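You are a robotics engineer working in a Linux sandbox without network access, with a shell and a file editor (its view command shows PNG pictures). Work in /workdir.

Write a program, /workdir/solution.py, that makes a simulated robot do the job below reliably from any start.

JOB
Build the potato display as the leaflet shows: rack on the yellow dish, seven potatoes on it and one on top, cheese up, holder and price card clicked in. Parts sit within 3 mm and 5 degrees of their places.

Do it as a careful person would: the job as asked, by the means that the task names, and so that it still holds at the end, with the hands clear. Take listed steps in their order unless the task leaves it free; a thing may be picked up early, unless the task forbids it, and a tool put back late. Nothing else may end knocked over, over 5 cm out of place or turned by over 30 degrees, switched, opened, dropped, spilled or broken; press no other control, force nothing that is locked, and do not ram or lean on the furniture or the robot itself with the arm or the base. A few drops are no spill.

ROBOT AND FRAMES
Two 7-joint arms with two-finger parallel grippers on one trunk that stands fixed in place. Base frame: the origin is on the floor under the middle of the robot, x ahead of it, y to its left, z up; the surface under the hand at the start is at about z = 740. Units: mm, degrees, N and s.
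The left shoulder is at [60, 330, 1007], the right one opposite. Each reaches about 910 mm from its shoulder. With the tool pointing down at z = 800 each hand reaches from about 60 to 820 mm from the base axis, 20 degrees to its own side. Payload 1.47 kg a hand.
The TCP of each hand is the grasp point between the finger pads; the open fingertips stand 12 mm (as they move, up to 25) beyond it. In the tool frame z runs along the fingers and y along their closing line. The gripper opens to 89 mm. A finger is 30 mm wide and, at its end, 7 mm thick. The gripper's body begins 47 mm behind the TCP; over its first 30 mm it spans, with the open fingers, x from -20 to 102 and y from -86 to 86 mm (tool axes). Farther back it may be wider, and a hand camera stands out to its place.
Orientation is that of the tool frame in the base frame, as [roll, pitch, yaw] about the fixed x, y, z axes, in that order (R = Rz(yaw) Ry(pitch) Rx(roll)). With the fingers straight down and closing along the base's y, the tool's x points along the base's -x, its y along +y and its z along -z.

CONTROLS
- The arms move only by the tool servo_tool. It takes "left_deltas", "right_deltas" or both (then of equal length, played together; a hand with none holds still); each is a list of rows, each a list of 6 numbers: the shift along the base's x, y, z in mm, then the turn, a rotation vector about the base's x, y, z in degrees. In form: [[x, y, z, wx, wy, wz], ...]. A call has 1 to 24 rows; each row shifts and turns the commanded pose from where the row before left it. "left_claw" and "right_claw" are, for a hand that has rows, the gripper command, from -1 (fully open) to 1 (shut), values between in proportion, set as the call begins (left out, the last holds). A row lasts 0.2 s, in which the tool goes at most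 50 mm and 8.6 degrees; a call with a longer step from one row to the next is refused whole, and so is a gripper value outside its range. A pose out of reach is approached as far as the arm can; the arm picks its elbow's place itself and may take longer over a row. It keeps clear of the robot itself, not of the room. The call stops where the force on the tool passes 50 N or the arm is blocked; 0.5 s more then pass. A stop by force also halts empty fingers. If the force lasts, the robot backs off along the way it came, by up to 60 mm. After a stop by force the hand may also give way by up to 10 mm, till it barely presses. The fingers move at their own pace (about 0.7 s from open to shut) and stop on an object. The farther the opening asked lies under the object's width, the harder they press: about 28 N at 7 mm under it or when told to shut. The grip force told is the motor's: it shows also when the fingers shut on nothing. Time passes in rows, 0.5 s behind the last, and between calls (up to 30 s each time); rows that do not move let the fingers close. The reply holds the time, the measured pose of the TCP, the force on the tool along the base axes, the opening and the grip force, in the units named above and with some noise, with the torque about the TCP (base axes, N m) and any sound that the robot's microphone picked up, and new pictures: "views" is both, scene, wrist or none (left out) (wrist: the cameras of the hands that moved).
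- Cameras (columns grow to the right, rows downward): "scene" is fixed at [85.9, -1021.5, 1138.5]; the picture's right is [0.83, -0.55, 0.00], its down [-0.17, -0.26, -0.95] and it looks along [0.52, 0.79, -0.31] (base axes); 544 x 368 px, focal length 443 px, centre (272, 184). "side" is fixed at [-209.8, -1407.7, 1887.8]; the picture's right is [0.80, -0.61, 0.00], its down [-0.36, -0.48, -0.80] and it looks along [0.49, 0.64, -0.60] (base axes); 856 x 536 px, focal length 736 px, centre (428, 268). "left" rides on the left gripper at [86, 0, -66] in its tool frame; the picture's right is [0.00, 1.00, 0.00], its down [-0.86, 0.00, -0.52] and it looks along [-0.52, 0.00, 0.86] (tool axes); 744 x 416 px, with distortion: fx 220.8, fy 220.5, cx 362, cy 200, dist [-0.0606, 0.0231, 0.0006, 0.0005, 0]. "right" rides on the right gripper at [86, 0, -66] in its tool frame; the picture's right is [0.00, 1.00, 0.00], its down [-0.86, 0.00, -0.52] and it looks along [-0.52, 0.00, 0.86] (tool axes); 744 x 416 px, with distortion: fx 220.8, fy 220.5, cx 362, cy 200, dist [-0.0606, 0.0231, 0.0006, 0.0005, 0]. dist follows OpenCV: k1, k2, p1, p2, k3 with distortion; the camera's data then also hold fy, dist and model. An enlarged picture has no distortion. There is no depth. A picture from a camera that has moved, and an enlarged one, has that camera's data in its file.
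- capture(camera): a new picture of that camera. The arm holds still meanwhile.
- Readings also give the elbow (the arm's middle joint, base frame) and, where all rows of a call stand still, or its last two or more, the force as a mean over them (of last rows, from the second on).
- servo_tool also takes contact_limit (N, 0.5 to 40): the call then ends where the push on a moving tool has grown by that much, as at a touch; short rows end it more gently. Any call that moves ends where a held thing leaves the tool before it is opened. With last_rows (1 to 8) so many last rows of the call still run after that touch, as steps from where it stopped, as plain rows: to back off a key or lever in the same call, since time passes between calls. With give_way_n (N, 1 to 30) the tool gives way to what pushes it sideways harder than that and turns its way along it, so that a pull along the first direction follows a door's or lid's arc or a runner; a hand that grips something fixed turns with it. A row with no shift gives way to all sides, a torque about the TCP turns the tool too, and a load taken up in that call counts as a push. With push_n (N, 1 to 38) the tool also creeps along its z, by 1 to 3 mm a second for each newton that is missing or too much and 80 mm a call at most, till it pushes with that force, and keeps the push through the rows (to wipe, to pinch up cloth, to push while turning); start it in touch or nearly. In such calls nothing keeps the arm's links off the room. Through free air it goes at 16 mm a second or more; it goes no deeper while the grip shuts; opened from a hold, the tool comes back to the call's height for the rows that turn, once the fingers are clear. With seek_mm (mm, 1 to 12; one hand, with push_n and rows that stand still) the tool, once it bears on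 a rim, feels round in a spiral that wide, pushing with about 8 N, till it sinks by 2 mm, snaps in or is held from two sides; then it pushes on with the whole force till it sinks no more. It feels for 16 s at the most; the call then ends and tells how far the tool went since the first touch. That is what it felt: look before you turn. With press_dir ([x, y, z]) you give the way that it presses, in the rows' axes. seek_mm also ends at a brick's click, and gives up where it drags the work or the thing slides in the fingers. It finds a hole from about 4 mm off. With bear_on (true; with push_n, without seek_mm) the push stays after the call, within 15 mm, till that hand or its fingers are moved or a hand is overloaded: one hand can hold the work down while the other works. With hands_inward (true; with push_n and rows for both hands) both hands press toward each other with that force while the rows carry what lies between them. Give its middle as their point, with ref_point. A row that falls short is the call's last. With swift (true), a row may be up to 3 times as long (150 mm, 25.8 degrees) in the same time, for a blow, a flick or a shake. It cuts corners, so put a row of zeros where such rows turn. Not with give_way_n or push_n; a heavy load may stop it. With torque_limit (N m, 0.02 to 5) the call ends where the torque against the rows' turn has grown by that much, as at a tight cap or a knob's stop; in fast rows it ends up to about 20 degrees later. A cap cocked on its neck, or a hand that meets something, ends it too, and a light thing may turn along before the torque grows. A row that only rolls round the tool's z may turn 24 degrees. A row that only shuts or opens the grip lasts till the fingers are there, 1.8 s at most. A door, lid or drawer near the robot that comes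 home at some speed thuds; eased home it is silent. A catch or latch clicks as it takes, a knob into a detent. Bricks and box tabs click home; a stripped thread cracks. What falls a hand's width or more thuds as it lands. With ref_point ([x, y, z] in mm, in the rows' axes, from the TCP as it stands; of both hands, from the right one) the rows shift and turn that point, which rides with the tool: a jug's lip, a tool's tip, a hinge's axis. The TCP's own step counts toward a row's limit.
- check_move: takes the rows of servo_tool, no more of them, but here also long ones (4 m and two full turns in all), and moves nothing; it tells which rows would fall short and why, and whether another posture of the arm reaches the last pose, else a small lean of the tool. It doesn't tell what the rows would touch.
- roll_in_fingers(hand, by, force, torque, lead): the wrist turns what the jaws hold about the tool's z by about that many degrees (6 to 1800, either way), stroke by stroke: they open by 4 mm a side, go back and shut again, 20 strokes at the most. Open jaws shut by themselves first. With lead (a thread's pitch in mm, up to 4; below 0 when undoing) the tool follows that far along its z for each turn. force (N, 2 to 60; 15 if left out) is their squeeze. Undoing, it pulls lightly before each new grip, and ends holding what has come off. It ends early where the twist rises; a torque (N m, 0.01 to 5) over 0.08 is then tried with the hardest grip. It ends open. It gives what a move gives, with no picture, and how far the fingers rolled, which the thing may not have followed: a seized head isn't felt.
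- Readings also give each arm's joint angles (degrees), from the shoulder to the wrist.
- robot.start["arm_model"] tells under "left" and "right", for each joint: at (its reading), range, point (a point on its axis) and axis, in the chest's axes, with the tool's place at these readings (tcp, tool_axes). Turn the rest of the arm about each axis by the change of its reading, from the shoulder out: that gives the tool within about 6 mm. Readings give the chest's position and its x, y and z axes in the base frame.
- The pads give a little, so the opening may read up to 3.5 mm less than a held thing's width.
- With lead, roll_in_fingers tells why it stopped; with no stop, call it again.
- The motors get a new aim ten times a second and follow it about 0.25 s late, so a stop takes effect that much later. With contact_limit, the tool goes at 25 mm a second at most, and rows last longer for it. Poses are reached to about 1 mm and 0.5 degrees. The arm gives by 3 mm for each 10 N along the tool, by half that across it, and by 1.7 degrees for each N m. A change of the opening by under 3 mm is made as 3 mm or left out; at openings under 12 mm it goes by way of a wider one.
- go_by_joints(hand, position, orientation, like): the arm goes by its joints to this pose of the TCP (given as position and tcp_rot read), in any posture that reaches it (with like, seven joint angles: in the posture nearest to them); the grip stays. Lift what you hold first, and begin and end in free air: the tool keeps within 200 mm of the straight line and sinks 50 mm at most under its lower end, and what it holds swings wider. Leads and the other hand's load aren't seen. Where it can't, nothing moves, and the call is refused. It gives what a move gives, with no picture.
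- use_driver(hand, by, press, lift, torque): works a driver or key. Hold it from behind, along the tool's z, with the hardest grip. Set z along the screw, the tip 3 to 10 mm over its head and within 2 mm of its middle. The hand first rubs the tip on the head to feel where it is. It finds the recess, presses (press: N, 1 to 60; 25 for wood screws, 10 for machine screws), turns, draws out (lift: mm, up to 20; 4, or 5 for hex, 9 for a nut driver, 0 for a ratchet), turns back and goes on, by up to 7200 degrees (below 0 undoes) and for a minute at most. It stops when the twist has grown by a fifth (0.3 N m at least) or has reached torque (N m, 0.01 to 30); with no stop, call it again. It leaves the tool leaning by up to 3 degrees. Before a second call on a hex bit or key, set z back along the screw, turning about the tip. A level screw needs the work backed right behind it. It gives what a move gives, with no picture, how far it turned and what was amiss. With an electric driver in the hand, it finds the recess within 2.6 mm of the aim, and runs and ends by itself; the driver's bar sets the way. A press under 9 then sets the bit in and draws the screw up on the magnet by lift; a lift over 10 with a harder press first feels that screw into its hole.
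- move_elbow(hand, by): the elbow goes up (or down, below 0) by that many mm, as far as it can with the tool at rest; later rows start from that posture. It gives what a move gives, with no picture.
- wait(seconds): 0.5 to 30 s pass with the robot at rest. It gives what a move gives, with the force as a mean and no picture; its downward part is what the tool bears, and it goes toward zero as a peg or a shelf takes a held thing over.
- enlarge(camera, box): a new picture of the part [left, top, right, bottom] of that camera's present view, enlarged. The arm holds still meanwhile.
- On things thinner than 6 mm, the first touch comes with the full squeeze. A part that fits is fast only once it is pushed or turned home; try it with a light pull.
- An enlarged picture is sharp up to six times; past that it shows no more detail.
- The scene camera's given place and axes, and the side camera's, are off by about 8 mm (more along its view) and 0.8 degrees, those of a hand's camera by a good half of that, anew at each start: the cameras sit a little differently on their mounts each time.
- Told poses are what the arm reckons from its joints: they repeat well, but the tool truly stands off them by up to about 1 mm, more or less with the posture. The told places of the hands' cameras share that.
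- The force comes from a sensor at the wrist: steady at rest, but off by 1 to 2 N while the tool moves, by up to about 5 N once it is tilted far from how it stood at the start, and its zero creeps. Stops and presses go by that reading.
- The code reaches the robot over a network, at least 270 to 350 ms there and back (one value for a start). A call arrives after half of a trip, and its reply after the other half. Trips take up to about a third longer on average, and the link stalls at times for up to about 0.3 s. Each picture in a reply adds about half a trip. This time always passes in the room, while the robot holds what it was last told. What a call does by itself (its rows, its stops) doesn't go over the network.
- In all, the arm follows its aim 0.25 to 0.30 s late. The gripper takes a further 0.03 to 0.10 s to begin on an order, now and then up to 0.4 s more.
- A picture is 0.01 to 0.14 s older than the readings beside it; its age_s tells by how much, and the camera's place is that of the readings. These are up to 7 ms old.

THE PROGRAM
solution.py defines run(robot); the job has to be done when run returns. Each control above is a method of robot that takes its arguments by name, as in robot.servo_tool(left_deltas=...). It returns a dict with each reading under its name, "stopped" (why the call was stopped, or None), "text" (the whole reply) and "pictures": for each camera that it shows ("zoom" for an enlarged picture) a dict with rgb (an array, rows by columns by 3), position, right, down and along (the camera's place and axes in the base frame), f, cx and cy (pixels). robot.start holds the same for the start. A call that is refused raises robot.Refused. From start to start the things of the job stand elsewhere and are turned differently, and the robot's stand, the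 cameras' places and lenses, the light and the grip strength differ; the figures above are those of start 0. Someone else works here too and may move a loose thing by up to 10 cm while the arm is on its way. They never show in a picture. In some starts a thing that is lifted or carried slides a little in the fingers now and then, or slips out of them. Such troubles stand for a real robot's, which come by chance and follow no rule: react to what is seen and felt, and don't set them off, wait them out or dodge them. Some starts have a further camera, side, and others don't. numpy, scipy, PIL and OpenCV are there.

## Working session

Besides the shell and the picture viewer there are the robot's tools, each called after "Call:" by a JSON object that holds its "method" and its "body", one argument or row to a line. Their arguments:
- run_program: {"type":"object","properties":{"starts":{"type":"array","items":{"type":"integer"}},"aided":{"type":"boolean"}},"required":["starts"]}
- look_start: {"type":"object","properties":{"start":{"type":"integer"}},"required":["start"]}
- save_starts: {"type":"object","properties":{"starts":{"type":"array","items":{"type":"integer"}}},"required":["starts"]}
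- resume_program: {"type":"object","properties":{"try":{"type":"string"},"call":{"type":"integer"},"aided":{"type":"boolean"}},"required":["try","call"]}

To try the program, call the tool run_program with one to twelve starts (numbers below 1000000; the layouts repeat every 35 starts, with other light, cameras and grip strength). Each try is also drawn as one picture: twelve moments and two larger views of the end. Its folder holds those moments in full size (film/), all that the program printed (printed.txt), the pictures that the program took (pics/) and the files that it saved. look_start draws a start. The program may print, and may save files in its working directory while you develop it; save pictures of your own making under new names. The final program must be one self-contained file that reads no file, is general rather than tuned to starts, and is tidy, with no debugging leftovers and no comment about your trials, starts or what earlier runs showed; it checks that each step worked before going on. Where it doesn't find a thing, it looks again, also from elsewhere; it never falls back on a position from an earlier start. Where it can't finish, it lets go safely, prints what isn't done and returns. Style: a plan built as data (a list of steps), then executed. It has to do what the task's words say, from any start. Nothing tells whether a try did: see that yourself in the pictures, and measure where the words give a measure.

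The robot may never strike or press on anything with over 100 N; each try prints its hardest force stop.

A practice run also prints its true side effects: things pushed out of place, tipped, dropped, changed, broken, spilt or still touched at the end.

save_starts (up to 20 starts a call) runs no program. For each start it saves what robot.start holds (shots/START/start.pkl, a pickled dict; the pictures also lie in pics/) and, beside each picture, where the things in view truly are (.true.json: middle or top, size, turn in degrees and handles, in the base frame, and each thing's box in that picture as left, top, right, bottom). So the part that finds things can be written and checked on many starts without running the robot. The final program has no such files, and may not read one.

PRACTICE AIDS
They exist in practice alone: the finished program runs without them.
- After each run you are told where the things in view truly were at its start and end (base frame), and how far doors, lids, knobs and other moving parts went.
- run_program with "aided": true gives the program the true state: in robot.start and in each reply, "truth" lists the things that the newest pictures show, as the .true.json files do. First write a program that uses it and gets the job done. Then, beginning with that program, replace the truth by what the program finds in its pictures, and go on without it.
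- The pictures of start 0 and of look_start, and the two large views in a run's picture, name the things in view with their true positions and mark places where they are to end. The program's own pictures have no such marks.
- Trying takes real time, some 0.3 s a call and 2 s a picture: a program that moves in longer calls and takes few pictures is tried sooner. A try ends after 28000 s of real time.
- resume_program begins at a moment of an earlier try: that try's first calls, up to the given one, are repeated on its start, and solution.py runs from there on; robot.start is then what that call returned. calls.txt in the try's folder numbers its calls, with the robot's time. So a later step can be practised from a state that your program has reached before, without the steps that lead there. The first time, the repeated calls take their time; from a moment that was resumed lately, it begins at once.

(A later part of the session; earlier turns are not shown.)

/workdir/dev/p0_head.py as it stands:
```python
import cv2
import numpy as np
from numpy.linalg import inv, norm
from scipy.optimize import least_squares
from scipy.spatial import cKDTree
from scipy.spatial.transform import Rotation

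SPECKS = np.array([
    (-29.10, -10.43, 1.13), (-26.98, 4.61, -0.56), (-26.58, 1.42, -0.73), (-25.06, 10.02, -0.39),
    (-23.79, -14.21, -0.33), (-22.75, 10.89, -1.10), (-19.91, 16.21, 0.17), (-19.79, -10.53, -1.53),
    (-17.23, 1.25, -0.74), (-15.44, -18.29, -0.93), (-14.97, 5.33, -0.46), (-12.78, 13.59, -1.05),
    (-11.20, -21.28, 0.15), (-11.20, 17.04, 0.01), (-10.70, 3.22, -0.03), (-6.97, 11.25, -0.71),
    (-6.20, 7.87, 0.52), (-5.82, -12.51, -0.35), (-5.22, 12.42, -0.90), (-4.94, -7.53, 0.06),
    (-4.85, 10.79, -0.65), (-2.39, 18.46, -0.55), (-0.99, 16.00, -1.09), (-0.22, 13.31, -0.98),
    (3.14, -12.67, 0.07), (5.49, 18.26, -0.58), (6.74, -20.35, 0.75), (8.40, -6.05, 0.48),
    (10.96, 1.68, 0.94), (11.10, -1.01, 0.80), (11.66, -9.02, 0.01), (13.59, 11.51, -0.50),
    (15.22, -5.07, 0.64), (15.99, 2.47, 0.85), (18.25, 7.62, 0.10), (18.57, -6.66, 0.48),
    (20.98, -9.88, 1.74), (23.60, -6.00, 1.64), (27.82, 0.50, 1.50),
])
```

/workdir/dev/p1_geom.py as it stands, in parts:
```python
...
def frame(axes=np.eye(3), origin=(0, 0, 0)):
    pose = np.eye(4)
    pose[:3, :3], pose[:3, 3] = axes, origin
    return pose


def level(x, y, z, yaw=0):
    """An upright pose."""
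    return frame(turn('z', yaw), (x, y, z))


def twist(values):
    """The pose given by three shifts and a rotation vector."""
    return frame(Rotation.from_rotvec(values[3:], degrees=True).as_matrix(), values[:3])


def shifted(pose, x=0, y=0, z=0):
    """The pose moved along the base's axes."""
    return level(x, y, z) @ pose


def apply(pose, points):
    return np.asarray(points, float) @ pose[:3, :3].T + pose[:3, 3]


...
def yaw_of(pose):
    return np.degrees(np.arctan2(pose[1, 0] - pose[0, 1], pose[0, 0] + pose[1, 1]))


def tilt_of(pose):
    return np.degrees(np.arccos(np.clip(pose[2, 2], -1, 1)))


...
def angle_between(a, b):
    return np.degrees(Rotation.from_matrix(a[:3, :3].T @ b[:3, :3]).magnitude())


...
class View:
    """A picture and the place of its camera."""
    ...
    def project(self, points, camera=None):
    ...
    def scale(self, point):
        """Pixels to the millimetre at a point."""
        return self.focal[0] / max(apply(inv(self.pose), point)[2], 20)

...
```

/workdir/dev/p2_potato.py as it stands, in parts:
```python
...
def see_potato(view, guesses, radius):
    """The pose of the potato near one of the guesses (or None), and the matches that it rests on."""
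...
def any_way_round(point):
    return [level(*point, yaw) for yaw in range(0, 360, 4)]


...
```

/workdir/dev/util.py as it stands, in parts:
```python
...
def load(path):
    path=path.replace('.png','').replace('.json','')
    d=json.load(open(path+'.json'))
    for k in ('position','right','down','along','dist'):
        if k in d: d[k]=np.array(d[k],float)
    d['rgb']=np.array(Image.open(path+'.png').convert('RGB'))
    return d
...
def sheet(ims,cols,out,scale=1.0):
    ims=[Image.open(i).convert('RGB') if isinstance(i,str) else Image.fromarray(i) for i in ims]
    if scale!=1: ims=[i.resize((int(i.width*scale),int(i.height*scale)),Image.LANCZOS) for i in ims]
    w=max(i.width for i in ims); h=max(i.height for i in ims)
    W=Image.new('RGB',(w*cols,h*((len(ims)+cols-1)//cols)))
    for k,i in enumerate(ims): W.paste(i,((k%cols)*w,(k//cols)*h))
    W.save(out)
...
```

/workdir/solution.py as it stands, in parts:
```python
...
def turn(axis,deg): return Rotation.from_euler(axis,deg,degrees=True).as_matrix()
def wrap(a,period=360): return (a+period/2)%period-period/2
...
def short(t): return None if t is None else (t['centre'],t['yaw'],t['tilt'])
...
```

```bash
cd /workdir/dev && python - <<'EOF'
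import pickle, numpy as np
from util import *
np.set_printoptions(suppress=True,precision=2,linewidth=160)
s=pickle.load(open('../shots/0/start.pkl','rb'))
print(s.keys()); print({k:(v if k!='rgb' else v.shape) for k,v in s['pictures']['right'].items()})
for h in ('left','right'):
    m=s['arm_model'][h]; print(h,m['range'],m['at']); print(np.array(m['axis'])[6],np.array(m['tool_axes']))
for k in range(20):
    s=pickle.load(open(f'../shots/{k}/start.pkl','rb')); print(k,s['left_position'],s['left_tcp_rot'][2],np.round(s['left_joint angles']),s['right_position'],s['right_tcp_rot'][2],np.round(s['right_joint angles']),s['chest position'],s['chest axes'][0][1])
for k in range(1,13):
    p=load(f'../runs/009_start{k}/survey'); print([ (t['centre'],t['size'],t['yaw'],t['tilt']) for t in p['truth'] if t['name'] in('leaflet','dark baking tray')])
EOF
grep -h "left" ../runs/00[5-7]_start0/printed.txt | head -8
```

```text
dict_keys(['stopped', 'text', 'clock', 'left_position', 'left_tcp_rot', 'left_contact_force', 'left_wrist_torque', 'left_width', 'left_gripper_force', 'left_joint angles', 'left_elbow', 'right_position', 'right_tcp_rot', 'right_contact_force', 'right_wrist_torque', 'right_width', 'right_gripper_force', 'right_joint angles', 'right_elbow', 'chest position', 'chest axes', 'pictures', 'arm_model'])
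{'position': array([ 350.5, -151.7, 1083.1]), 'right': array([-0.,  1., -0.]), 'down': array([0.86, 0.  , 0.52]), 'along': array([ 0.52, -0.  , -0.86]), 'f': 220.8, 'cx': 362.0, 'cy': 200.0, 'fy': 220.5, 'dist': array([-0.06,  0.02,  0.  ,  0.  ,  0.  ]), 'model': 'radial', 'age_s': 0.092, 'rgb': (416, 744, 3)}
left [[-175.0, 175.0], [-116.0, 118.0], [-175.0, 175.0], [-3.0, 181.0], [-175.0, 175.0], [-95.0, 178.0], [-175.0, 175.0]] [38.85, -18.5, -15.15, 122.16, -4.98, 75.77, -154.29]
[-0. -0.  1.] [[-1. -0. -0.]
 [-0.  1.  0.]
 [ 0.  0. -1.]]
right [[-175.0, 175.0], [-116.0, 118.0], [-175.0, 175.0], [-3.0, 181.0], [-175.0, 175.0], [-95.0, 178.0], [-175.0, 175.0]] [83.28, -19.76, -50.99, 120.72, -15.98, 72.68, -141.17]
[ 0. -0. -1.] [[-1. -0. -0.]
 [-0.  1. -0.]
 [ 0. -0. -1.]]
0 [421.6, 190.2, 1045.0] -179.9 [  39.  -18.  -15.  122.   -5.   76. -154.] [436.9, -152.0, 1016.4] -179.9 [  83.  -20.  -51.  121.  -16.   73. -141.] [0.0, -0.0, 1007.0] 0.0004
1 [368.8, 133.4, 1078.7] -179.9 [  61.  -24.  -23.  120.   -9.   82. -138.] [417.0, -200.5, 1018.6] -180.0 [  80.  -32.  -49.  126.  -24.   77. -138.] [0.0, -0.0, 1006.8] 0.0004
2 [445.1, 126.0, 993.3] -180.0 [  51.   -8.  -22.  121.   -3.   67. -149.] [356.4, -163.8, 1100.2] 179.9 [  64.  -30.  -25.  120.  -12.   88. -138.] [0.1, -0.1, 1006.8] 0.0
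3 [429.6, 171.4, 1006.8] -179.9 [  39.  -15.  -14.  125.   -4.   69. -153.] [420.1, -194.4, 1041.6] -180.0 [  82.  -31.  -49.  122.  -23.   80. -138.] [0.1, -0.1, 1006.9] 0.0004
4 [359.3, 156.3, 1102.7] 180.0 [  61.  -28.  -23.  118.  -10.   88. -139.] [416.3, -203.0, 1088.9] 180.0 [  80.  -31.  -45.  115.  -22.   88. -140.] [0.1, -0.1, 1007.0] 0.0004
5 [433.0, 163.4, 1007.3] -179.9 [  39.  -14.  -14.  124.   -3.   69. -153.] [438.0, -149.5, 1028.5] 180.0 [  83.  -19.  -50.  119.  -15.   75. -141.] [-0.1, 0.2, 1007.0] 0.0004
6 [402.6, 227.8, 1051.5] 179.9 [  82.  -41.  -48.  124.  -29.   86. -135.] [447.8, -116.3, 1052.0] 180.0 [  37.   -7.   -8.  111.   -1.   76. -150.] [-0.2, -0.2, 1006.9] 0.0
7 [423.1, 257.5, 1073.1] -179.9 [  73.  -34.  -46.  119.  -24.   87. -145.] [378.6, -101.1, 1080.6] -180.0 [  53.  -18.  -15.  115.   -4.   82. -140.] [0.2, 0.1, 1006.9] 0.0004
8 [421.2, 192.3, 1014.4] -179.9 [  38.  -18.  -15.  127.   -5.   71. -155.] [431.8, -167.1, 1012.7] -180.0 [  83.  -23.  -51.  123.  -19.   73. -140.] [-0.2, -0.1, 1007.2] 0.0004
9 [464.2, 258.5, 1052.7] 180.0 [  70.  -23.  -50.  116.  -18.   79. -154.] [373.3, -117.8, 1079.3] -180.0 [  61.  -21.  -22.  118.   -8.   82. -138.] [-0.0, 0.0, 1007.0] 0.0004
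10 [433.0, 163.1, 995.2] -179.9 [  39.  -13.  -14.  126.   -3.   67. -153.] [422.3, -189.4, 1044.2] 180.0 [  82.  -30.  -49.  121.  -22.   80. -138.] [0.0, 0.1, 1006.9] 0.0004
11 [348.8, 178.3, 1101.0] -180.0 [  61.  -32.  -24.  122.  -12.   89. -139.] [445.1, -127.0, 1055.8] -180.0 [  47.   -9.  -18.  112.   -3.   77. -150.] [-0.0, -0.1, 1007.1] 0.0004
12 [427.2, 178.2, 1018.2] -179.9 [  39.  -16.  -15.  125.   -4.   71. -154.] [428.7, -174.6, 1048.4] -180.0 [  84.  -26.  -50.  119.  -20.   80. -139.] [-0.0, -0.2, 1007.1] 0.0004
13 [412.3, 210.3, 1046.8] 180.0 [  38.  -22.  -16.  124.   -6.   76. -156.] [430.5, -170.1, 1059.0] 180.0 [  84.  -25.  -50.  116.  -19.   81. -139.] [0.1, -0.1, 1007.1] 0.0004
14 [407.4, 219.6, 1085.7] 180.0 [  37.  -23.  -15.  119.   -6.   83. -157.] [417.9, -198.2, 1025.3] -180.0 [  80.  -31.  -49.  125.  -23.   78. -139.] [0.1, 0.0, 1007.1] 0.0004
15 [432.3, 165.7, 1027.8] -180.0 [  40.  -14.  -14.  121.   -4.   72. -153.] [370.7, -125.5, 1085.7] -180.0 [  60.  -22.  -22.  118.   -8.   83. -139.] [-0.1, 0.1, 1007.0] 0.0004
16 [414.3, 205.8, 1017.7] -180.0 [  38.  -21.  -16.  128.   -6.   72. -155.] [370.4, -127.9, 1070.9] 180.0 [  62.  -23.  -23.  121.   -9.   81. -138.] [0.0, -0.0, 1006.9] 0.0004
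17 [424.8, 183.4, 1034.8] 180.0 [  39.  -17.  -15.  123.   -5.   74. -154.] [428.8, -175.0, 1049.8] 180.0 [  84.  -26.  -50.  118.  -20.   80. -139.] [-0.1, 0.1, 1006.9] 0.0004
18 [385.9, 65.7, 1052.4] -179.9 [  33.  -12.    5.  115.    1.   76. -142.] [403.3, -228.5, 1088.4] -180.0 [  78.  -37.  -43.  118.  -24.   90. -139.] [0.0, 0.1, 1006.9] 0.0004
19 [344.1, 185.7, 1103.6] -180.0 [  60.  -34.  -23.  122.  -12.   90. -139.] [440.9, -142.0, 1029.7] -179.9 [  84.  -18.  -51.  117.  -14.   74. -142.] [-0.1, -0.2, 1007.0] 0.0004
[]
[]
[]
[]
[([553.0, 162.0, 746.0], [280.0, 305.0, 12.0], -96.0, 0)]
[]
[]
[]
[]
[]
[]
[]
move left [560   0 930] -> [5.603e+02 3.000e-01 9.302e+02] err 0.5 0.2 F [0.2, -0.1, -0.2] T [0.02, 0.04, 0.01] w 88.7 0.1 [-1.3, 16.1, 33.9, 114.8, 6.6, 29.9, -175.3] []
move left [520 -20 990] -> [520.3 -20.5 989.7] err 0.7 0.3 F [0.1, 0.0, 0.2] T [0.02, 0.02, 0.02] w 88.7 0.1 [1.7, 1.3, 35.6, 127.0, 3.5, 17.1, -165.9] []
```

```bash
cd /workdir/dev && cat > p5_hand.py <<'EOF'


# ---------------------------------------------------------------- the hands

def tool(point, facing, tilt=0):
    """A tool pose: its camera's side faces that way, and its fingers lean that way from straight down."""
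    return frame(turn('z', facing) @ turn('y', -tilt) @ np.diag([1.0, -1.0, -1.0]), point)


def facing_of(pose):
    return np.degrees(np.arctan2(pose[0, 1], -pose[1, 1]))


class Hand:
    """One arm with its gripper and camera."""

    def __init__(self, robot, name):
        self.robot, self.name, self.reply = robot, name, robot.start
        self.aim = self.pose
        model = robot.start['arm_model'][name]
        self.wrist_sense = np.sign(np.dot(model['axis'][6], model['tool_axes'][2]))
        self.shoulder = np.array(SHOULDERS[name], float)
        self.lens = View(robot.start['pictures'][name])
        self.camera = inv(self.pose) @ self.lens.told
        self.mount = np.eye(4)

    def read(self, key):
        return self.reply[self.name + '_' + key]

    @property
    def pose(self):
        return frame(Rotation.from_euler('xyz', self.read('tcp_rot'), degrees=True).as_matrix(), self.read('position'))

    @property
    def width(self):
        return self.read('width')

    def bearing(self, pose):
        x, y = pose[:2, 3] - self.shoulder[:2]
        return np.degrees(np.arctan2(y, x))

    def stretch(self, pose):
        """How far the wrist joint is from the shoulder at a tool pose."""
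        offset = apply(inv(pose), self.shoulder) + (0, 0, WRIST[1])
        return np.hypot(offset[2], norm(offset[:2]) - WRIST[0])

    def reaches(self, *poses):
        return all(self.stretch(pose) <= REACH for pose in poses)

    def send(self, rows, width=None, **options):
        if width is not None:
            options[self.name + '_claw'] = float(np.clip(1 - 2 * width / OPEN, -1, 1))
        self.reply = self.robot.servo_tool(**{self.name + '_deltas': np.array(rows, float).tolist()}, **options)
        if self.reply['stopped']:
            self.aim = self.pose
        return not self.reply['stopped']

    def rows(self, goal, step, spin):
        """Rows from the present aim straight to the goal, turning the way that the wrist's range allows."""
        start = self.aim
        swing = wrap(facing_of(goal) - facing_of(start))
        wrist = self.wrist_sense * self.read('joint angles')[6] + wrap(self.bearing(goal) - self.bearing(start))
        if abs(wrist - swing) > 165 and abs(swing) > 20:
            swing = min(swing, swing - np.sign(swing) * 360, key=lambda s: abs(wrist - s))
        lean = Rotation.from_matrix(turn('z', -swing) @ goal[:3, :3] @ start[:3, :3].T).as_rotvec(degrees=True)
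        shift = goal[:3, 3] - start[:3, 3]
        count = int(np.ceil(max(1, norm(shift) / step, (abs(swing) + norm(lean)) / spin)))
        turns = [Rotation.from_euler('z', swing * part, degrees=True) * Rotation.from_rotvec(lean * part, degrees=True)
                 for part in np.linspace(0, 1, count + 1)]
        return [[*(shift / count), *(b * a.inv()).as_rotvec(degrees=True)] for a, b in zip(turns, turns[1:])]

    def move(self, goal, step=40, spin=8, **options):
        """Goes straight to a pose; False where the arm was stopped or fell short."""
        for _ in range(2):
            rows = self.rows(goal, step, spin)
            if not all(self.send(rows[k:k + 24], **options) for k in range(0, len(rows), 24)):
                return False
            self.aim = goal
            if norm(self.pose[:3, 3] - goal[:3, 3]) < 4 and angle_between(self.pose, goal) < 3:
                return True
            self.pause()
            self.aim = self.pose
        return False

    def settle(self, goal):
        """Goes to a pose close by and takes out what the arm is off."""
        for _ in range(3):
            if not self.move(goal, step=8, spin=2):
                return False
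            self.pause()
            if norm(self.pose[:3, 3] - goal[:3, 3]) < 0.4 and angle_between(self.pose, goal) < 0.25:
                break
            self.aim = self.pose
        return True

    def pause(self):
        self.send([[0] * 6])

    def grip(self, width):
        self.send([[0] * 6] * 2, width=width)

    def eye_at(self, point, facing, tilt):
        """The tool pose that puts the camera at a point."""
        pose = tool((0, 0, 0), facing, tilt)
        return shifted(pose, *(np.array(point) - (pose @ self.camera)[:3, 3]))

    def eye_on(self, point, distance, facing, tilt):
        """The tool pose from which the camera looks at a point."""
        along = (tool((0, 0, 0), facing, tilt) @ self.camera)[:3, 2]
        return self.eye_at(np.array(point) - distance * along, facing, tilt)

    def picture(self):
        return View(self.robot.capture(camera=self.name)['pictures'][self.name], self.mount)

    def close_up(self, point, half):
        """An enlarged picture of what lies within that many millimetres of a point."""
        camera = self.pose @ self.camera @ self.mount
        corners = np.array(point) + half * np.r_[np.eye(3)[:2], -np.eye(3)[:2]] @ camera[:3, :3].T
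        pixels = self.lens.project(corners, camera)
        size = np.array(self.lens.rgb.shape[1::-1])
        low = np.clip(pixels.min(0), 0, size - 60)
        high = np.clip(pixels.max(0), low + 60, size)
        box = [int(value) for value in (*low, *high)]
        return View(self.robot.enlarge(camera=self.name, box=box)['pictures']['zoom'], self.mount)
EOF
cat >> p0_head.py <<'EOF'

SHOULDERS = {'left': (60, 330, 1007), 'right': (60, -330, 1007)}
WRIST = (76, 247)
REACH = 625
OPEN = 88.7
EOF
cat > p3_calib.py <<'EOF'


def solve_mount(sightings, potato):
    """The camera's offset on its mount and the potato's pose that agree with all sightings, and the misfit left."""
    def misfit(change):
        mount, pose = twist(change[:6]), potato @ twist(change[6:])
        errors = [(view.project(apply(pose, points), view.told @ mount) - seen) / view.scale(potato[:3, 3])
                  for view, points, seen in sightings]
        return np.r_[np.concatenate(errors).ravel(), change[:3] * 0.05, change[3:6] * 0.5]

    fit = least_squares(misfit, np.zeros(12))
    return twist(fit.x[:6]), potato @ twist(fit.x[6:]), np.sqrt(np.mean(fit.fun ** 2))
EOF
cat > dbg.py <<'EOF'


# ======== debugging hooks
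import json as _json
from PIL import Image as _Image
np.set_printoptions(suppress=True, linewidth=200, precision=1)
TAG = ['x']
_count = [0]
TRUTH = {}


class Spy:
    def __init__(self, robot):
        self.__dict__['r'] = robot
        self.__dict__['hands'] = {}

    def __getattr__(self, k):
        v = getattr(self.r, k)
        if not callable(v) or k == 'Refused':
            return v

        def call(**kw):
            out = v(**kw)
            if out.get('truth'):
                TRUTH['last'] = out['truth']
            for name, p in (out.get('pictures') or {}).items():
                cam = kw.get('camera', name)
                _count[0] += 1
                f = '%03d_%s_%s%s' % (_count[0], TAG[0], cam[0], 'z' if name == 'zoom' else 'w')
                _Image.fromarray(p['rgb']).save(f + '.png', compress_level=1)
                d = {a: (b.tolist() if hasattr(b, 'tolist') else b) for a, b in p.items() if a != 'rgb'}
                d['truth'] = out.get('truth')
                for n, h in self.hands.items():
                    d[n] = dict(tcp=h.read('position'), rot=h.read('tcp_rot'), width=h.width, mount=h.mount.tolist())
                d['cam'] = cam
                _json.dump(d, open(f + '.json', 'w'))
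            if k == 'servo_tool':
                notes = [l for l in out['text'].split('\n') if 'joints allow' not in l and not l.startswith(('left_', 'right_', 'chest', 'clock'))]
                if notes:
                    n = 'left' if 'left_deltas' in kw else 'right'
                    print('  [%s %.0f %s]' % (TAG[0], out['clock'], n[0]), out[n + '_position'], out[n + '_contact_force'], out[n + '_width'], np.round(out[n + '_joint angles']).astype(int).tolist(), ' | '.join(notes)[:150])
            return out
        return call


def true(name, near=None):
    T = [t for t in TRUTH.get('last', []) if t['name'] == name]
    if near is not None:
        T.sort(key=lambda t: np.hypot(*(np.array(t['centre'][:2]) - near[:2])))
    return T[0] if T else None


def brief(t):
    return None if t is None else (t['centre'], t['yaw'], t['tilt'])


def show(P):
    return 'None' if P is None else '(%.1f %.1f %.1f yaw %.1f tilt %.1f)' % (*P[:3, 3], yaw_of(P), tilt_of(P))


def mount6(M):
    return np.round(np.r_[M[:3, 3], Rotation.from_matrix(M[:3, :3]).as_rotvec(degrees=True)], 2).tolist()
EOF
cat > e8.py <<'EOF'


def calibrate(h, point):
    a = h.bearing(level(*point)) * 0.5
    S = []
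    for facing, tilt, dist, side in [(-80, 0, 150, 0), (0, 31, 190, 90), (0, 31, 280, 0), (0, 31, 190, -90), (80, 0, 150, 0), (0, 0, 150, 0)]:
        G = h.eye_on(point, dist, a + facing, tilt) @ level(0, side, 0)
        ok = h.move(G, width=OPEN)
        h.pause()
        v = h.close_up(point, 50)
        P, pts, seen = see_potato(v, any_way_round(point), 30)
        print(h.name, ok, round(h.stretch(G)), np.round(h.read('joint angles')).astype(int).tolist(), 'err %.1f' % norm(h.pose[:3, 3] - G[:3, 3]), show(P), None if P is None else len(pts))
        if P is not None:
            S.append((v, pts, seen)); pot = P
    M, pot, rms = solve_mount(S, pot)
    print('mount', mount6(M), show(pot), 'rms %.2f' % rms, brief(true('cheese potato', point)))
    h.mount = M


def run(robot):
    robot = Spy(robot)
    L, R = Hand(robot, 'left'), Hand(robot, 'right')
    robot.hands.update(left=L, right=R)
    T = robot.start['truth']; g = lambda n: [t for t in T if t['name'] == n]
    pot = min(g('cheese potato'), key=lambda t: np.hypot(t['centre'][0] - 60, t['centre'][1] + 330))
    point = np.array(pot['centre']) + [0, 0, 21]
    R.move(R.eye_at((500, -380, 1180), 0, 38))
    TAG[0] = 'survey'; R.picture()
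    print([(t['name'], t['centre'], t['size'], t['yaw']) for t in TRUTH['last'] if t['name'] in ('leaflet',)])
    L.move(L.eye_at((500, 170, 1130), 0, 38))
    TAG[0] = 'lookout'; L.picture()
    print([(t['name'], t['centre'], t['size'], t['yaw']) for t in TRUTH['last'] if t['name'] in ('leaflet',)])
    far = max(g('cheese potato'), key=lambda t: np.hypot(t['centre'][0] - 450, t['centre'][1] - 170))
    L.close_up(np.array(far['centre']) + [0, 0, 21], 55)
    TAG[0] = 'calL'; calibrate(L, point)
    L.move(shifted(L.aim, z=100)); L.move(tool((380, 400, 1050), 0, 20))
    R.move(tool((*point[:2], 1000), 0, 0))
    TAG[0] = 'calR'; calibrate(R, point)
    R.move(shifted(R.aim, z=100))
    d = np.array(g('square yellow dish')[0]['centre']); d[2] = 811
    TAG[0] = 'dish'
    for off in ((-20, 0, 0), (-90, -90, -40)):
        R.move(R.eye_at(d + off + [0, 0, 280], 0, 31)); R.pause(); R.close_up(d, 160)
    k = np.array(g('potato rack')[0]['centre']); k[2] = 760
    TAG[0] = 'rack'
    for off in ((-20, 0, 0), (-20, 110, -70)):
        R.move(R.eye_at(k + off + [0, 0, 300], 0, 31)); R.pause(); R.close_up(k, 175)
    b = (np.array(g('card holder')[0]['centre']) + g('cheese potato price card')[0]['centre']) / 2; b[2] = 790
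    TAG[0] = 'block'
    a = R.bearing(level(*b))
    R.move(R.eye_on(b, 330, a, 75)); R.pause(); R.picture(); R.close_up(b, 130)
    print(np.round(R.read('joint angles')).astype(int).tolist(), R.pose[:3, 3])
    R.move(R.eye_at(b + [-230, 90, 300], a - 10, 45)); R.pause(); R.close_up(b, 130)
    print(np.round(R.read('joint angles')).astype(int).tolist(), R.pose[:3, 3])
EOF
cat p[0-9]*_*.py dbg.py e8.py > ../solution.py; python -c "import ast;ast.parse(open('../solution.py').read())"
```

```text
(no output)
```

Call:
{"method": "run_program", "body": {
  "starts": [2,7,15],
  "aided": true
}}

```text
start 2: the program ran to its end; ended at 108 s after 66 calls; force stops 0; side effects: none; picture: runs/010_start2/film.png
truly, at the start (base frame, mm): square yellow dish middle [684.0, -232.0, 776.0], turned -93.0 degrees; potato rack middle [586.0, -555.0, 765.0], turned 159.0 degrees; cheese potato middle [521.0, -10.0, 764.0], turned -178.0 degrees; cheese potato middle [523.0, 76.0, 764.0], turned 175.0 degrees; cheese potato middle [522.0, 159.0, 764.0], turned 0.0 degrees; cheese potato middle [620.0, -11.0, 764.0], turned 179.0 degrees; cheese potato middle [619.0, 71.0, 764.0], turned -5.0 degrees; cheese potato middle [622.0, 161.0, 764.0], turned -176.0 degrees; cheese potato middle [716.0, -16.0, 764.0], turned 3.0 degrees; cheese potato middle [719.0, 73.0, 764.0], turned 177.0 degrees; card holder middle [857.0, -487.0, 811.0], turned -102.0 degrees; cheese potato price card middle [834.0, -600.0, 781.0], turned -102.0 degrees; dark baking tray middle [620.0, 73.0, 746.0], turned -91.0 degrees; uncapped kale pouch middle [607.0, 350.0, 806.0], turned -87.0 degrees; uncapped kale pouch middle [677.0, 350.0, 806.0], turned -92.0 degrees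; uncapped kale pouch middle [747.0, 350.0, 806.0], turned -89.0 degrees
truly, at the end (base frame, mm): square yellow dish middle [684.0, -232.0, 776.0], turned -93.0 degrees; potato rack middle [586.0, -555.0, 765.0], turned 159.0 degrees; cheese potato middle [521.0, -10.0, 764.0], turned -178.0 degrees; cheese potato middle [523.0, 76.0, 764.0], turned 175.0 degrees; cheese potato middle [522.0, 159.0, 764.0], turned 0.0 degrees; cheese potato middle [620.0, -11.0, 764.0], turned 179.0 degrees; cheese potato middle [619.0, 71.0, 764.0], turned -5.0 degrees; cheese potato middle [622.0, 161.0, 764.0], turned -176.0 degrees; cheese potato middle [716.0, -16.0, 764.0], turned 3.0 degrees; cheese potato middle [719.0, 73.0, 764.0], turned 177.0 degrees; card holder middle [857.0, -487.0, 811.0], turned -102.0 degrees; cheese potato price card middle [834.0, -600.0, 781.0], turned -102.0 degrees; slotted block middle [846.0, -544.0, 754.0], turned -102.0 degrees; uncapped kale pouch middle [607.0, 350.0, 806.0], turned -87.0 degrees; uncapped carrot pouch middle [607.0, 470.0, 806.0], turned -93.0 degrees; uncapped kale pouch middle [677.0, 350.0, 806.0], turned -92.0 degrees
truly, parts that move: pizza box inner wall turns from 90 (shut) to 0 (open) degrees: 0 at the start, 0 to 0 on the way, 0 at the end; pizza box wall top turns from 90 (shut) to 0 (open) degrees: -0 at the start, -0 to -0 on the way, -0 at the end
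[]
[]
left True 499 [29, 26, 7, 103, -4, 51, -60] err 1.2 (519.3 -11.4 783.8 yaw -178.1 tilt 0.3) 38
left True 398 [76, 16, -30, 126, -31, 15, 60] err 1.3 (519.3 -13.9 783.1 yaw -178.2 tilt 0.3) 37
left True 376 [71, -3, -31, 131, -30, 24, 45] err 1.4 (518.7 -14.2 783.0 yaw -178.2 tilt 0.5) 37
left True 325 [61, 6, -35, 142, -26, 3, 34] err 1.8 (518.3 -14.1 783.6 yaw -178.2 tilt 0.1) 37
left True 507 [62, 31, -30, 99, 18, 54, 87] err 2.0 (521.3 -14.9 784.2 yaw -178.1 tilt 0.2) 35
left True 496 [51, 27, -16, 103, 9, 51, 12] err 1.7 (519.1 -13.9 784.2 yaw -178.1 tilt 0.5) 38
mount [-1.12, -1.31, 0.08, 0.02, -0.12, -0.3] (520.6 -13.0 783.6 yaw -177.9 tilt 0.1) rms 0.10 ([521.0, -10.0, 764.0], -178.0, 0)
right True 494 [22, 26, 15, 104, -8, 51, 104] err 1.9 (517.6 -11.8 785.7 yaw -178.1 tilt 0.3) 39
right True 314 [11, 3, 11, 143, -40, 4, 43] err 1.9 (519.9 -14.6 785.2 yaw -178.0 tilt 0.3) 36
right True 363 [18, -5, 19, 135, -22, 23, 39] err 1.1 (519.4 -15.0 785.0 yaw -178.0 tilt 0.4) 38
right True 384 [25, 13, 21, 126, -56, 22, 76] err 1.2 (519.7 -15.1 785.0 yaw -178.0 tilt 0.2) 34
right True 489 [-7, 34, 48, 104, -30, 56, -44] err 0.9 (523.9 -12.6 785.7 yaw -178.0 tilt 0.2) 34
right True 484 [6, 27, 33, 106, -18, 52, 30] err 1.5 (520.4 -14.7 785.7 yaw -178.1 tilt 0.5) 37
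mount [-3.03, -1.03, 0.93, 0.27, 0.06, -0.14] (520.8 -11.6 784.5 yaw -177.9 tilt 0.0) rms 0.08 ([521.0, -10.0, 764.0], -178.0, 0)
[30, 22, -46, 125, 175, 36, -161] [ 665.3 -494.9  926.6]
[37, 14, -46, 106, 166, -22, -147] [ 602.3 -446.8  981.3]

start 7: the program ran to its end; ended at 105 s after 66 calls; force stops 0; side effects: none; picture: runs/010_start7/film.png
truly, at the start (base frame, mm): square yellow dish middle [626.0, -149.0, 776.0], turned -88.0 degrees; potato rack middle [486.0, -444.0, 765.0], turned -175.0 degrees; cheese potato middle [518.0, 94.0, 764.0], turned -176.0 degrees; cheese potato middle [517.0, 180.0, 764.0], turned 177.0 degrees; cheese potato middle [513.0, 263.0, 764.0], turned 2.0 degrees; cheese potato middle [616.0, 97.0, 764.0], turned -179.0 degrees; cheese potato middle [612.0, 179.0, 764.0], turned -3.0 degrees; cheese potato middle [612.0, 269.0, 764.0], turned -174.0 degrees; cheese potato middle [712.0, 95.0, 764.0], turned 5.0 degrees; cheese potato middle [712.0, 185.0, 764.0], turned 179.0 degrees; card holder middle [901.0, -319.0, 811.0], turned -123.0 degrees; cheese potato price card middle [840.0, -416.0, 781.0], turned -123.0 degrees; uncapped kale pouch middle [557.0, 450.0, 806.0], turned -87.0 degrees; dark baking tray middle [613.0, 181.0, 746.0], turned -89.0 degrees; uncapped kale pouch middle [627.0, 450.0, 806.0], turned -92.0 degrees; uncapped kale pouch middle [697.0, 450.0, 806.0], turned -89.0 degrees
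truly, at the end (base frame, mm): square yellow dish middle [626.0, -149.0, 776.0], turned -88.0 degrees; potato rack middle [486.0, -444.0, 765.0], turned -175.0 degrees; cheese potato middle [518.0, 94.0, 764.0], turned -176.0 degrees; cheese potato middle [517.0, 180.0, 764.0], turned 177.0 degrees; cheese potato middle [513.0, 263.0, 764.0], turned 2.0 degrees; cheese potato middle [616.0, 97.0, 764.0], turned -179.0 degrees; cheese potato middle [612.0, 179.0, 764.0], turned -3.0 degrees; cheese potato middle [612.0, 269.0, 764.0], turned -174.0 degrees; cheese potato middle [712.0, 95.0, 764.0], turned 5.0 degrees; cheese potato middle [712.0, 185.0, 764.0], turned 179.0 degrees; card holder middle [901.0, -319.0, 811.0], turned -123.0 degrees; cheese potato price card middle [840.0, -416.0, 781.0], turned -123.0 degrees; uncapped kale pouch middle [557.0, 450.0, 806.0], turned -87.0 degrees; slotted block middle [871.0, -368.0, 754.0], turned -123.0 degrees; uncapped carrot pouch middle [557.0, 570.0, 806.0], turned -93.0 degrees; uncapped kale pouch middle [627.0, 450.0, 806.0], turned -92.0 degrees
truly, parts that move: pizza box inner wall turns from 90 (shut) to 0 (open) degrees: 0 at the start, 0 to 0 on the way, 0 at the end
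[]
[]
left True 443 [40, 17, -15, 117, 6, 47, -72] err 2.4 (518.6 94.4 786.5 yaw -176.1 tilt 0.1) 39
left True 330 [66, 4, -29, 139, -49, 14, 70] err 2.4 (514.7 94.3 785.0 yaw -176.1 tilt 0.2) 37
left True 317 [68, -17, -38, 142, -43, 27, 49] err 2.4 (514.4 94.8 784.5 yaw -176.0 tilt 0.4) 39
left True 273 [61, -6, -50, 150, -46, 3, 41] err 3.2 (513.8 94.0 783.9 yaw -175.9 tilt 0.4) 37
left True 449 [62, 21, -37, 115, 17, 49, 82] err 2.4 (515.3 90.0 786.3 yaw -176.0 tilt 0.2) 36
left True 439 [52, 17, -26, 117, 10, 47, 7] err 3.0 (515.2 93.9 786.3 yaw -176.1 tilt 0.2) 39
mount [0.3, -3.46, 1.08, 0.02, 0.32, -0.27] (517.4 92.0 783.9 yaw -175.7 tilt 0.1) rms 0.09 ([518.0, 94.0, 764.0], -176.0, 0)
right True 557 [26, 40, 23, 84, -17, 60, 112] err 1.9 (507.7 96.4 773.2 yaw -175.3 tilt 0.3) 39
right True 373 [9, 13, 25, 129, -52, 14, 59] err 0.9 (518.5 86.6 770.3 yaw -175.6 tilt 0.5) 35
right True 428 [13, 9, 34, 119, -36, 30, 53] err 1.9 (518.9 86.2 770.2 yaw -175.4 tilt 0.2) 37
right True 456 [27, 27, 30, 109, -59, 33, 78] err 2.0 (519.8 86.8 771.0 yaw -175.5 tilt 0.3) 36
right True 551 [5, 49, 53, 84, -41, 67, -36] err 1.7 (525.2 86.6 772.8 yaw -175.3 tilt 0.0) 35
right True 548 [14, 42, 40, 86, -29, 62, 39] err 2.0 (512.3 84.3 772.9 yaw -175.3 tilt 0.2) 36
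mount [-5.55, 0.41, -14.49, 0.27, -0.32, 0.37] (517.3 93.2 785.4 yaw -175.8 tilt 0.2) rms 0.08 ([518.0, 94.0, 764.0], -176.0, 0)
[9, 33, -14, 132, -1, -59, 8] [ 683.9 -358.1  927.6]
[96, 39, -88, 129, 65, 16, -23] [ 627.3 -274.4  982.5]

start 15: the program ran to its end; ended at 103 s after 66 calls; force stops 0; side effects: none; picture: runs/010_start15/film.png
truly, at the start (base frame, mm): square yellow dish middle [623.0, -203.0, 776.0], turned -88.0 degrees; potato rack middle [504.0, -522.0, 765.0], turned -160.0 degrees; cheese potato middle [518.0, 46.0, 764.0], turned -175.0 degrees; cheese potato middle [516.0, 132.0, 764.0], turned 178.0 degrees; cheese potato middle [511.0, 215.0, 764.0], turned 3.0 degrees; cheese potato middle [616.0, 49.0, 764.0], turned -178.0 degrees; cheese potato middle [612.0, 132.0, 764.0], turned -2.0 degrees; cheese potato middle [611.0, 221.0, 764.0], turned -173.0 degrees; cheese potato middle [713.0, 49.0, 764.0], turned 6.0 degrees; cheese potato middle [712.0, 139.0, 764.0], turned 180.0 degrees; card holder middle [923.0, -389.0, 811.0], turned -116.0 degrees; cheese potato price card middle [874.0, -493.0, 781.0], turned -116.0 degrees; dark baking tray middle [613.0, 134.0, 746.0], turned -88.0 degrees; uncapped kale pouch middle [557.0, 400.0, 806.0], turned -87.0 degrees; uncapped kale pouch middle [627.0, 400.0, 806.0], turned -92.0 degrees; uncapped kale pouch middle [697.0, 400.0, 806.0], turned -89.0 degrees
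truly, at the end (base frame, mm): square yellow dish middle [623.0, -203.0, 776.0], turned -88.0 degrees; potato rack middle [504.0, -522.0, 765.0], turned -160.0 degrees; cheese potato middle [518.0, 46.0, 764.0], turned -175.0 degrees; cheese potato middle [516.0, 132.0, 764.0], turned 178.0 degrees; cheese potato middle [511.0, 215.0, 764.0], turned 3.0 degrees; cheese potato middle [616.0, 49.0, 764.0], turned -178.0 degrees; cheese potato middle [612.0, 132.0, 764.0], turned -2.0 degrees; cheese potato middle [611.0, 221.0, 764.0], turned -173.0 degrees; cheese potato middle [713.0, 49.0, 764.0], turned 6.0 degrees; cheese potato middle [712.0, 139.0, 764.0], turned 180.0 degrees; card holder middle [923.0, -389.0, 811.0], turned -116.0 degrees; cheese potato price card middle [874.0, -493.0, 781.0], turned -116.0 degrees; uncapped kale pouch middle [557.0, 400.0, 806.0], turned -87.0 degrees; uncapped carrot pouch middle [557.0, 520.0, 806.0], turned -93.0 degrees; slotted block middle [899.0, -442.0, 754.0], turned -116.0 degrees; uncapped kale pouch middle [627.0, 400.0, 806.0], turned -92.0 degrees
truly, parts that move: pizza box inner wall turns from 90 (shut) to 0 (open) degrees: 0 at the start, 0 to 0 on the way, 0 at the end; pizza box wall top turns from 90 (shut) to 0 (open) degrees: -0 at the start, -0 to -0 on the way, -0 at the end
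[]
[]
left True 466 [19, 21, 13, 111, -6, 49, -60] err 2.1 (512.4 39.7 786.7 yaw -174.7 tilt 0.2) 38
left True 359 [52, 8, -10, 133, -48, 16, 70] err 1.9 (517.4 39.5 788.8 yaw -174.7 tilt 0.5) 26
left True 341 [47, -10, -13, 138, -29, 24, 42] err 1.7 (517.7 39.1 788.7 yaw -174.7 tilt 0.3) 36
left True 293 [39, -1, -20, 148, -36, 2, 38] err 1.9 (518.6 38.9 789.1 yaw -174.7 tilt 0.3) 28
left True 473 [46, 22, -15, 109, 7, 50, 92] err 2.0 (522.8 46.3 786.8 yaw -174.6 tilt 0.2) 36
left True 462 [34, 20, -2, 112, 1, 48, 16] err 2.1 (520.5 38.5 786.8 yaw -174.7 tilt 0.2) 37
mount [-3.98, 2.65, 5.66, 0.14, -0.09, 0.42] (517.0 43.9 783.5 yaw -175.1 tilt 0.1) rms 0.07 ([518.0, 46.0, 764.0], -175.0, 0)
right True 526 [25, 32, 18, 94, -12, 55, 108] err 1.2 (515.6 50.2 782.3 yaw -175.2 tilt 0.3) 38
right True 343 [13, 8, 15, 136, -48, 8, 53] err 1.4 (514.1 45.1 780.1 yaw -175.2 tilt 0.5) 23
right True 396 [18, 2, 25, 127, -29, 25, 47] err 0.9 (514.2 45.1 779.8 yaw -175.1 tilt 1.0) 32
right True 421 [30, 20, 22, 118, -56, 26, 77] err 1.7 (513.9 44.4 779.6 yaw -175.1 tilt 0.3) 21
right True 519 [-1, 41, 50, 95, -35, 60, -40] err 1.8 (517.2 39.3 782.4 yaw -175.2 tilt 0.5) 35
right True 516 [10, 35, 36, 97, -23, 56, 34] err 3.0 (511.9 43.9 782.4 yaw -175.2 tilt 0.1) 34
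mount [0.7, -3.89, -4.74, -0.21, 0.13, -0.13] (517.4 44.8 785.0 yaw -175.0 tilt 0.1) rms 0.09 ([518.0, 46.0, 764.0], -175.0, 0)
[133, -50, -128, 123, 10, -58, -42] [ 715.9 -416.4  928.1]
[152, -25, -130, 103, 106, -41, -99] [ 658.1 -347.1  982.4]
```

```bash
cd /workdir/dev && ls ../runs/010_start15/*.png | tr '\n' ' ' && python -c "
from util import *
f=lambda s,n:sorted(glob.glob(f'../runs/010_start{s}/*{n}*.png'))
sheet([f(15,'calR')[1],f(15,'lookout')[1],f(15,'lookout')[0],f(15,'survey')[0]]+f(15,'block')[1:]+f(2,'block')[1:],2,'../pics/a.png')
"
```

```text
../runs/010_start15/001_survey_rw.png ../runs/010_start15/002_lookout_lw.png ../runs/010_start15/003_lookout_lz.png ../runs/010_start15/004_calL_lz.png ../runs/010_start15/005_calL_lz.png ../runs/010_start15/006_calL_lz.png ../runs/010_start15/007_calL_lz.png ../runs/010_start15/008_calL_lz.png ../runs/010_start15/009_calL_lz.png ../runs/010_start15/010_calR_rz.png ../runs/010_start15/011_calR_rz.png ../runs/010_start15/012_calR_rz.png ../runs/010_start15/013_calR_rz.png ../runs/010_start15/014_calR_rz.png ../runs/010_start15/015_calR_rz.png ../runs/010_start15/016_dish_rz.png ../runs/010_start15/017_dish_rz.png ../runs/010_start15/018_rack_rz.png ../runs/010_start15/019_rack_rz.png ../runs/010_start15/020_block_rw.png ../runs/010_start15/021_block_rz.png ../runs/010_start15/022_block_rz.png ../runs/010_start15/film.png 
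```

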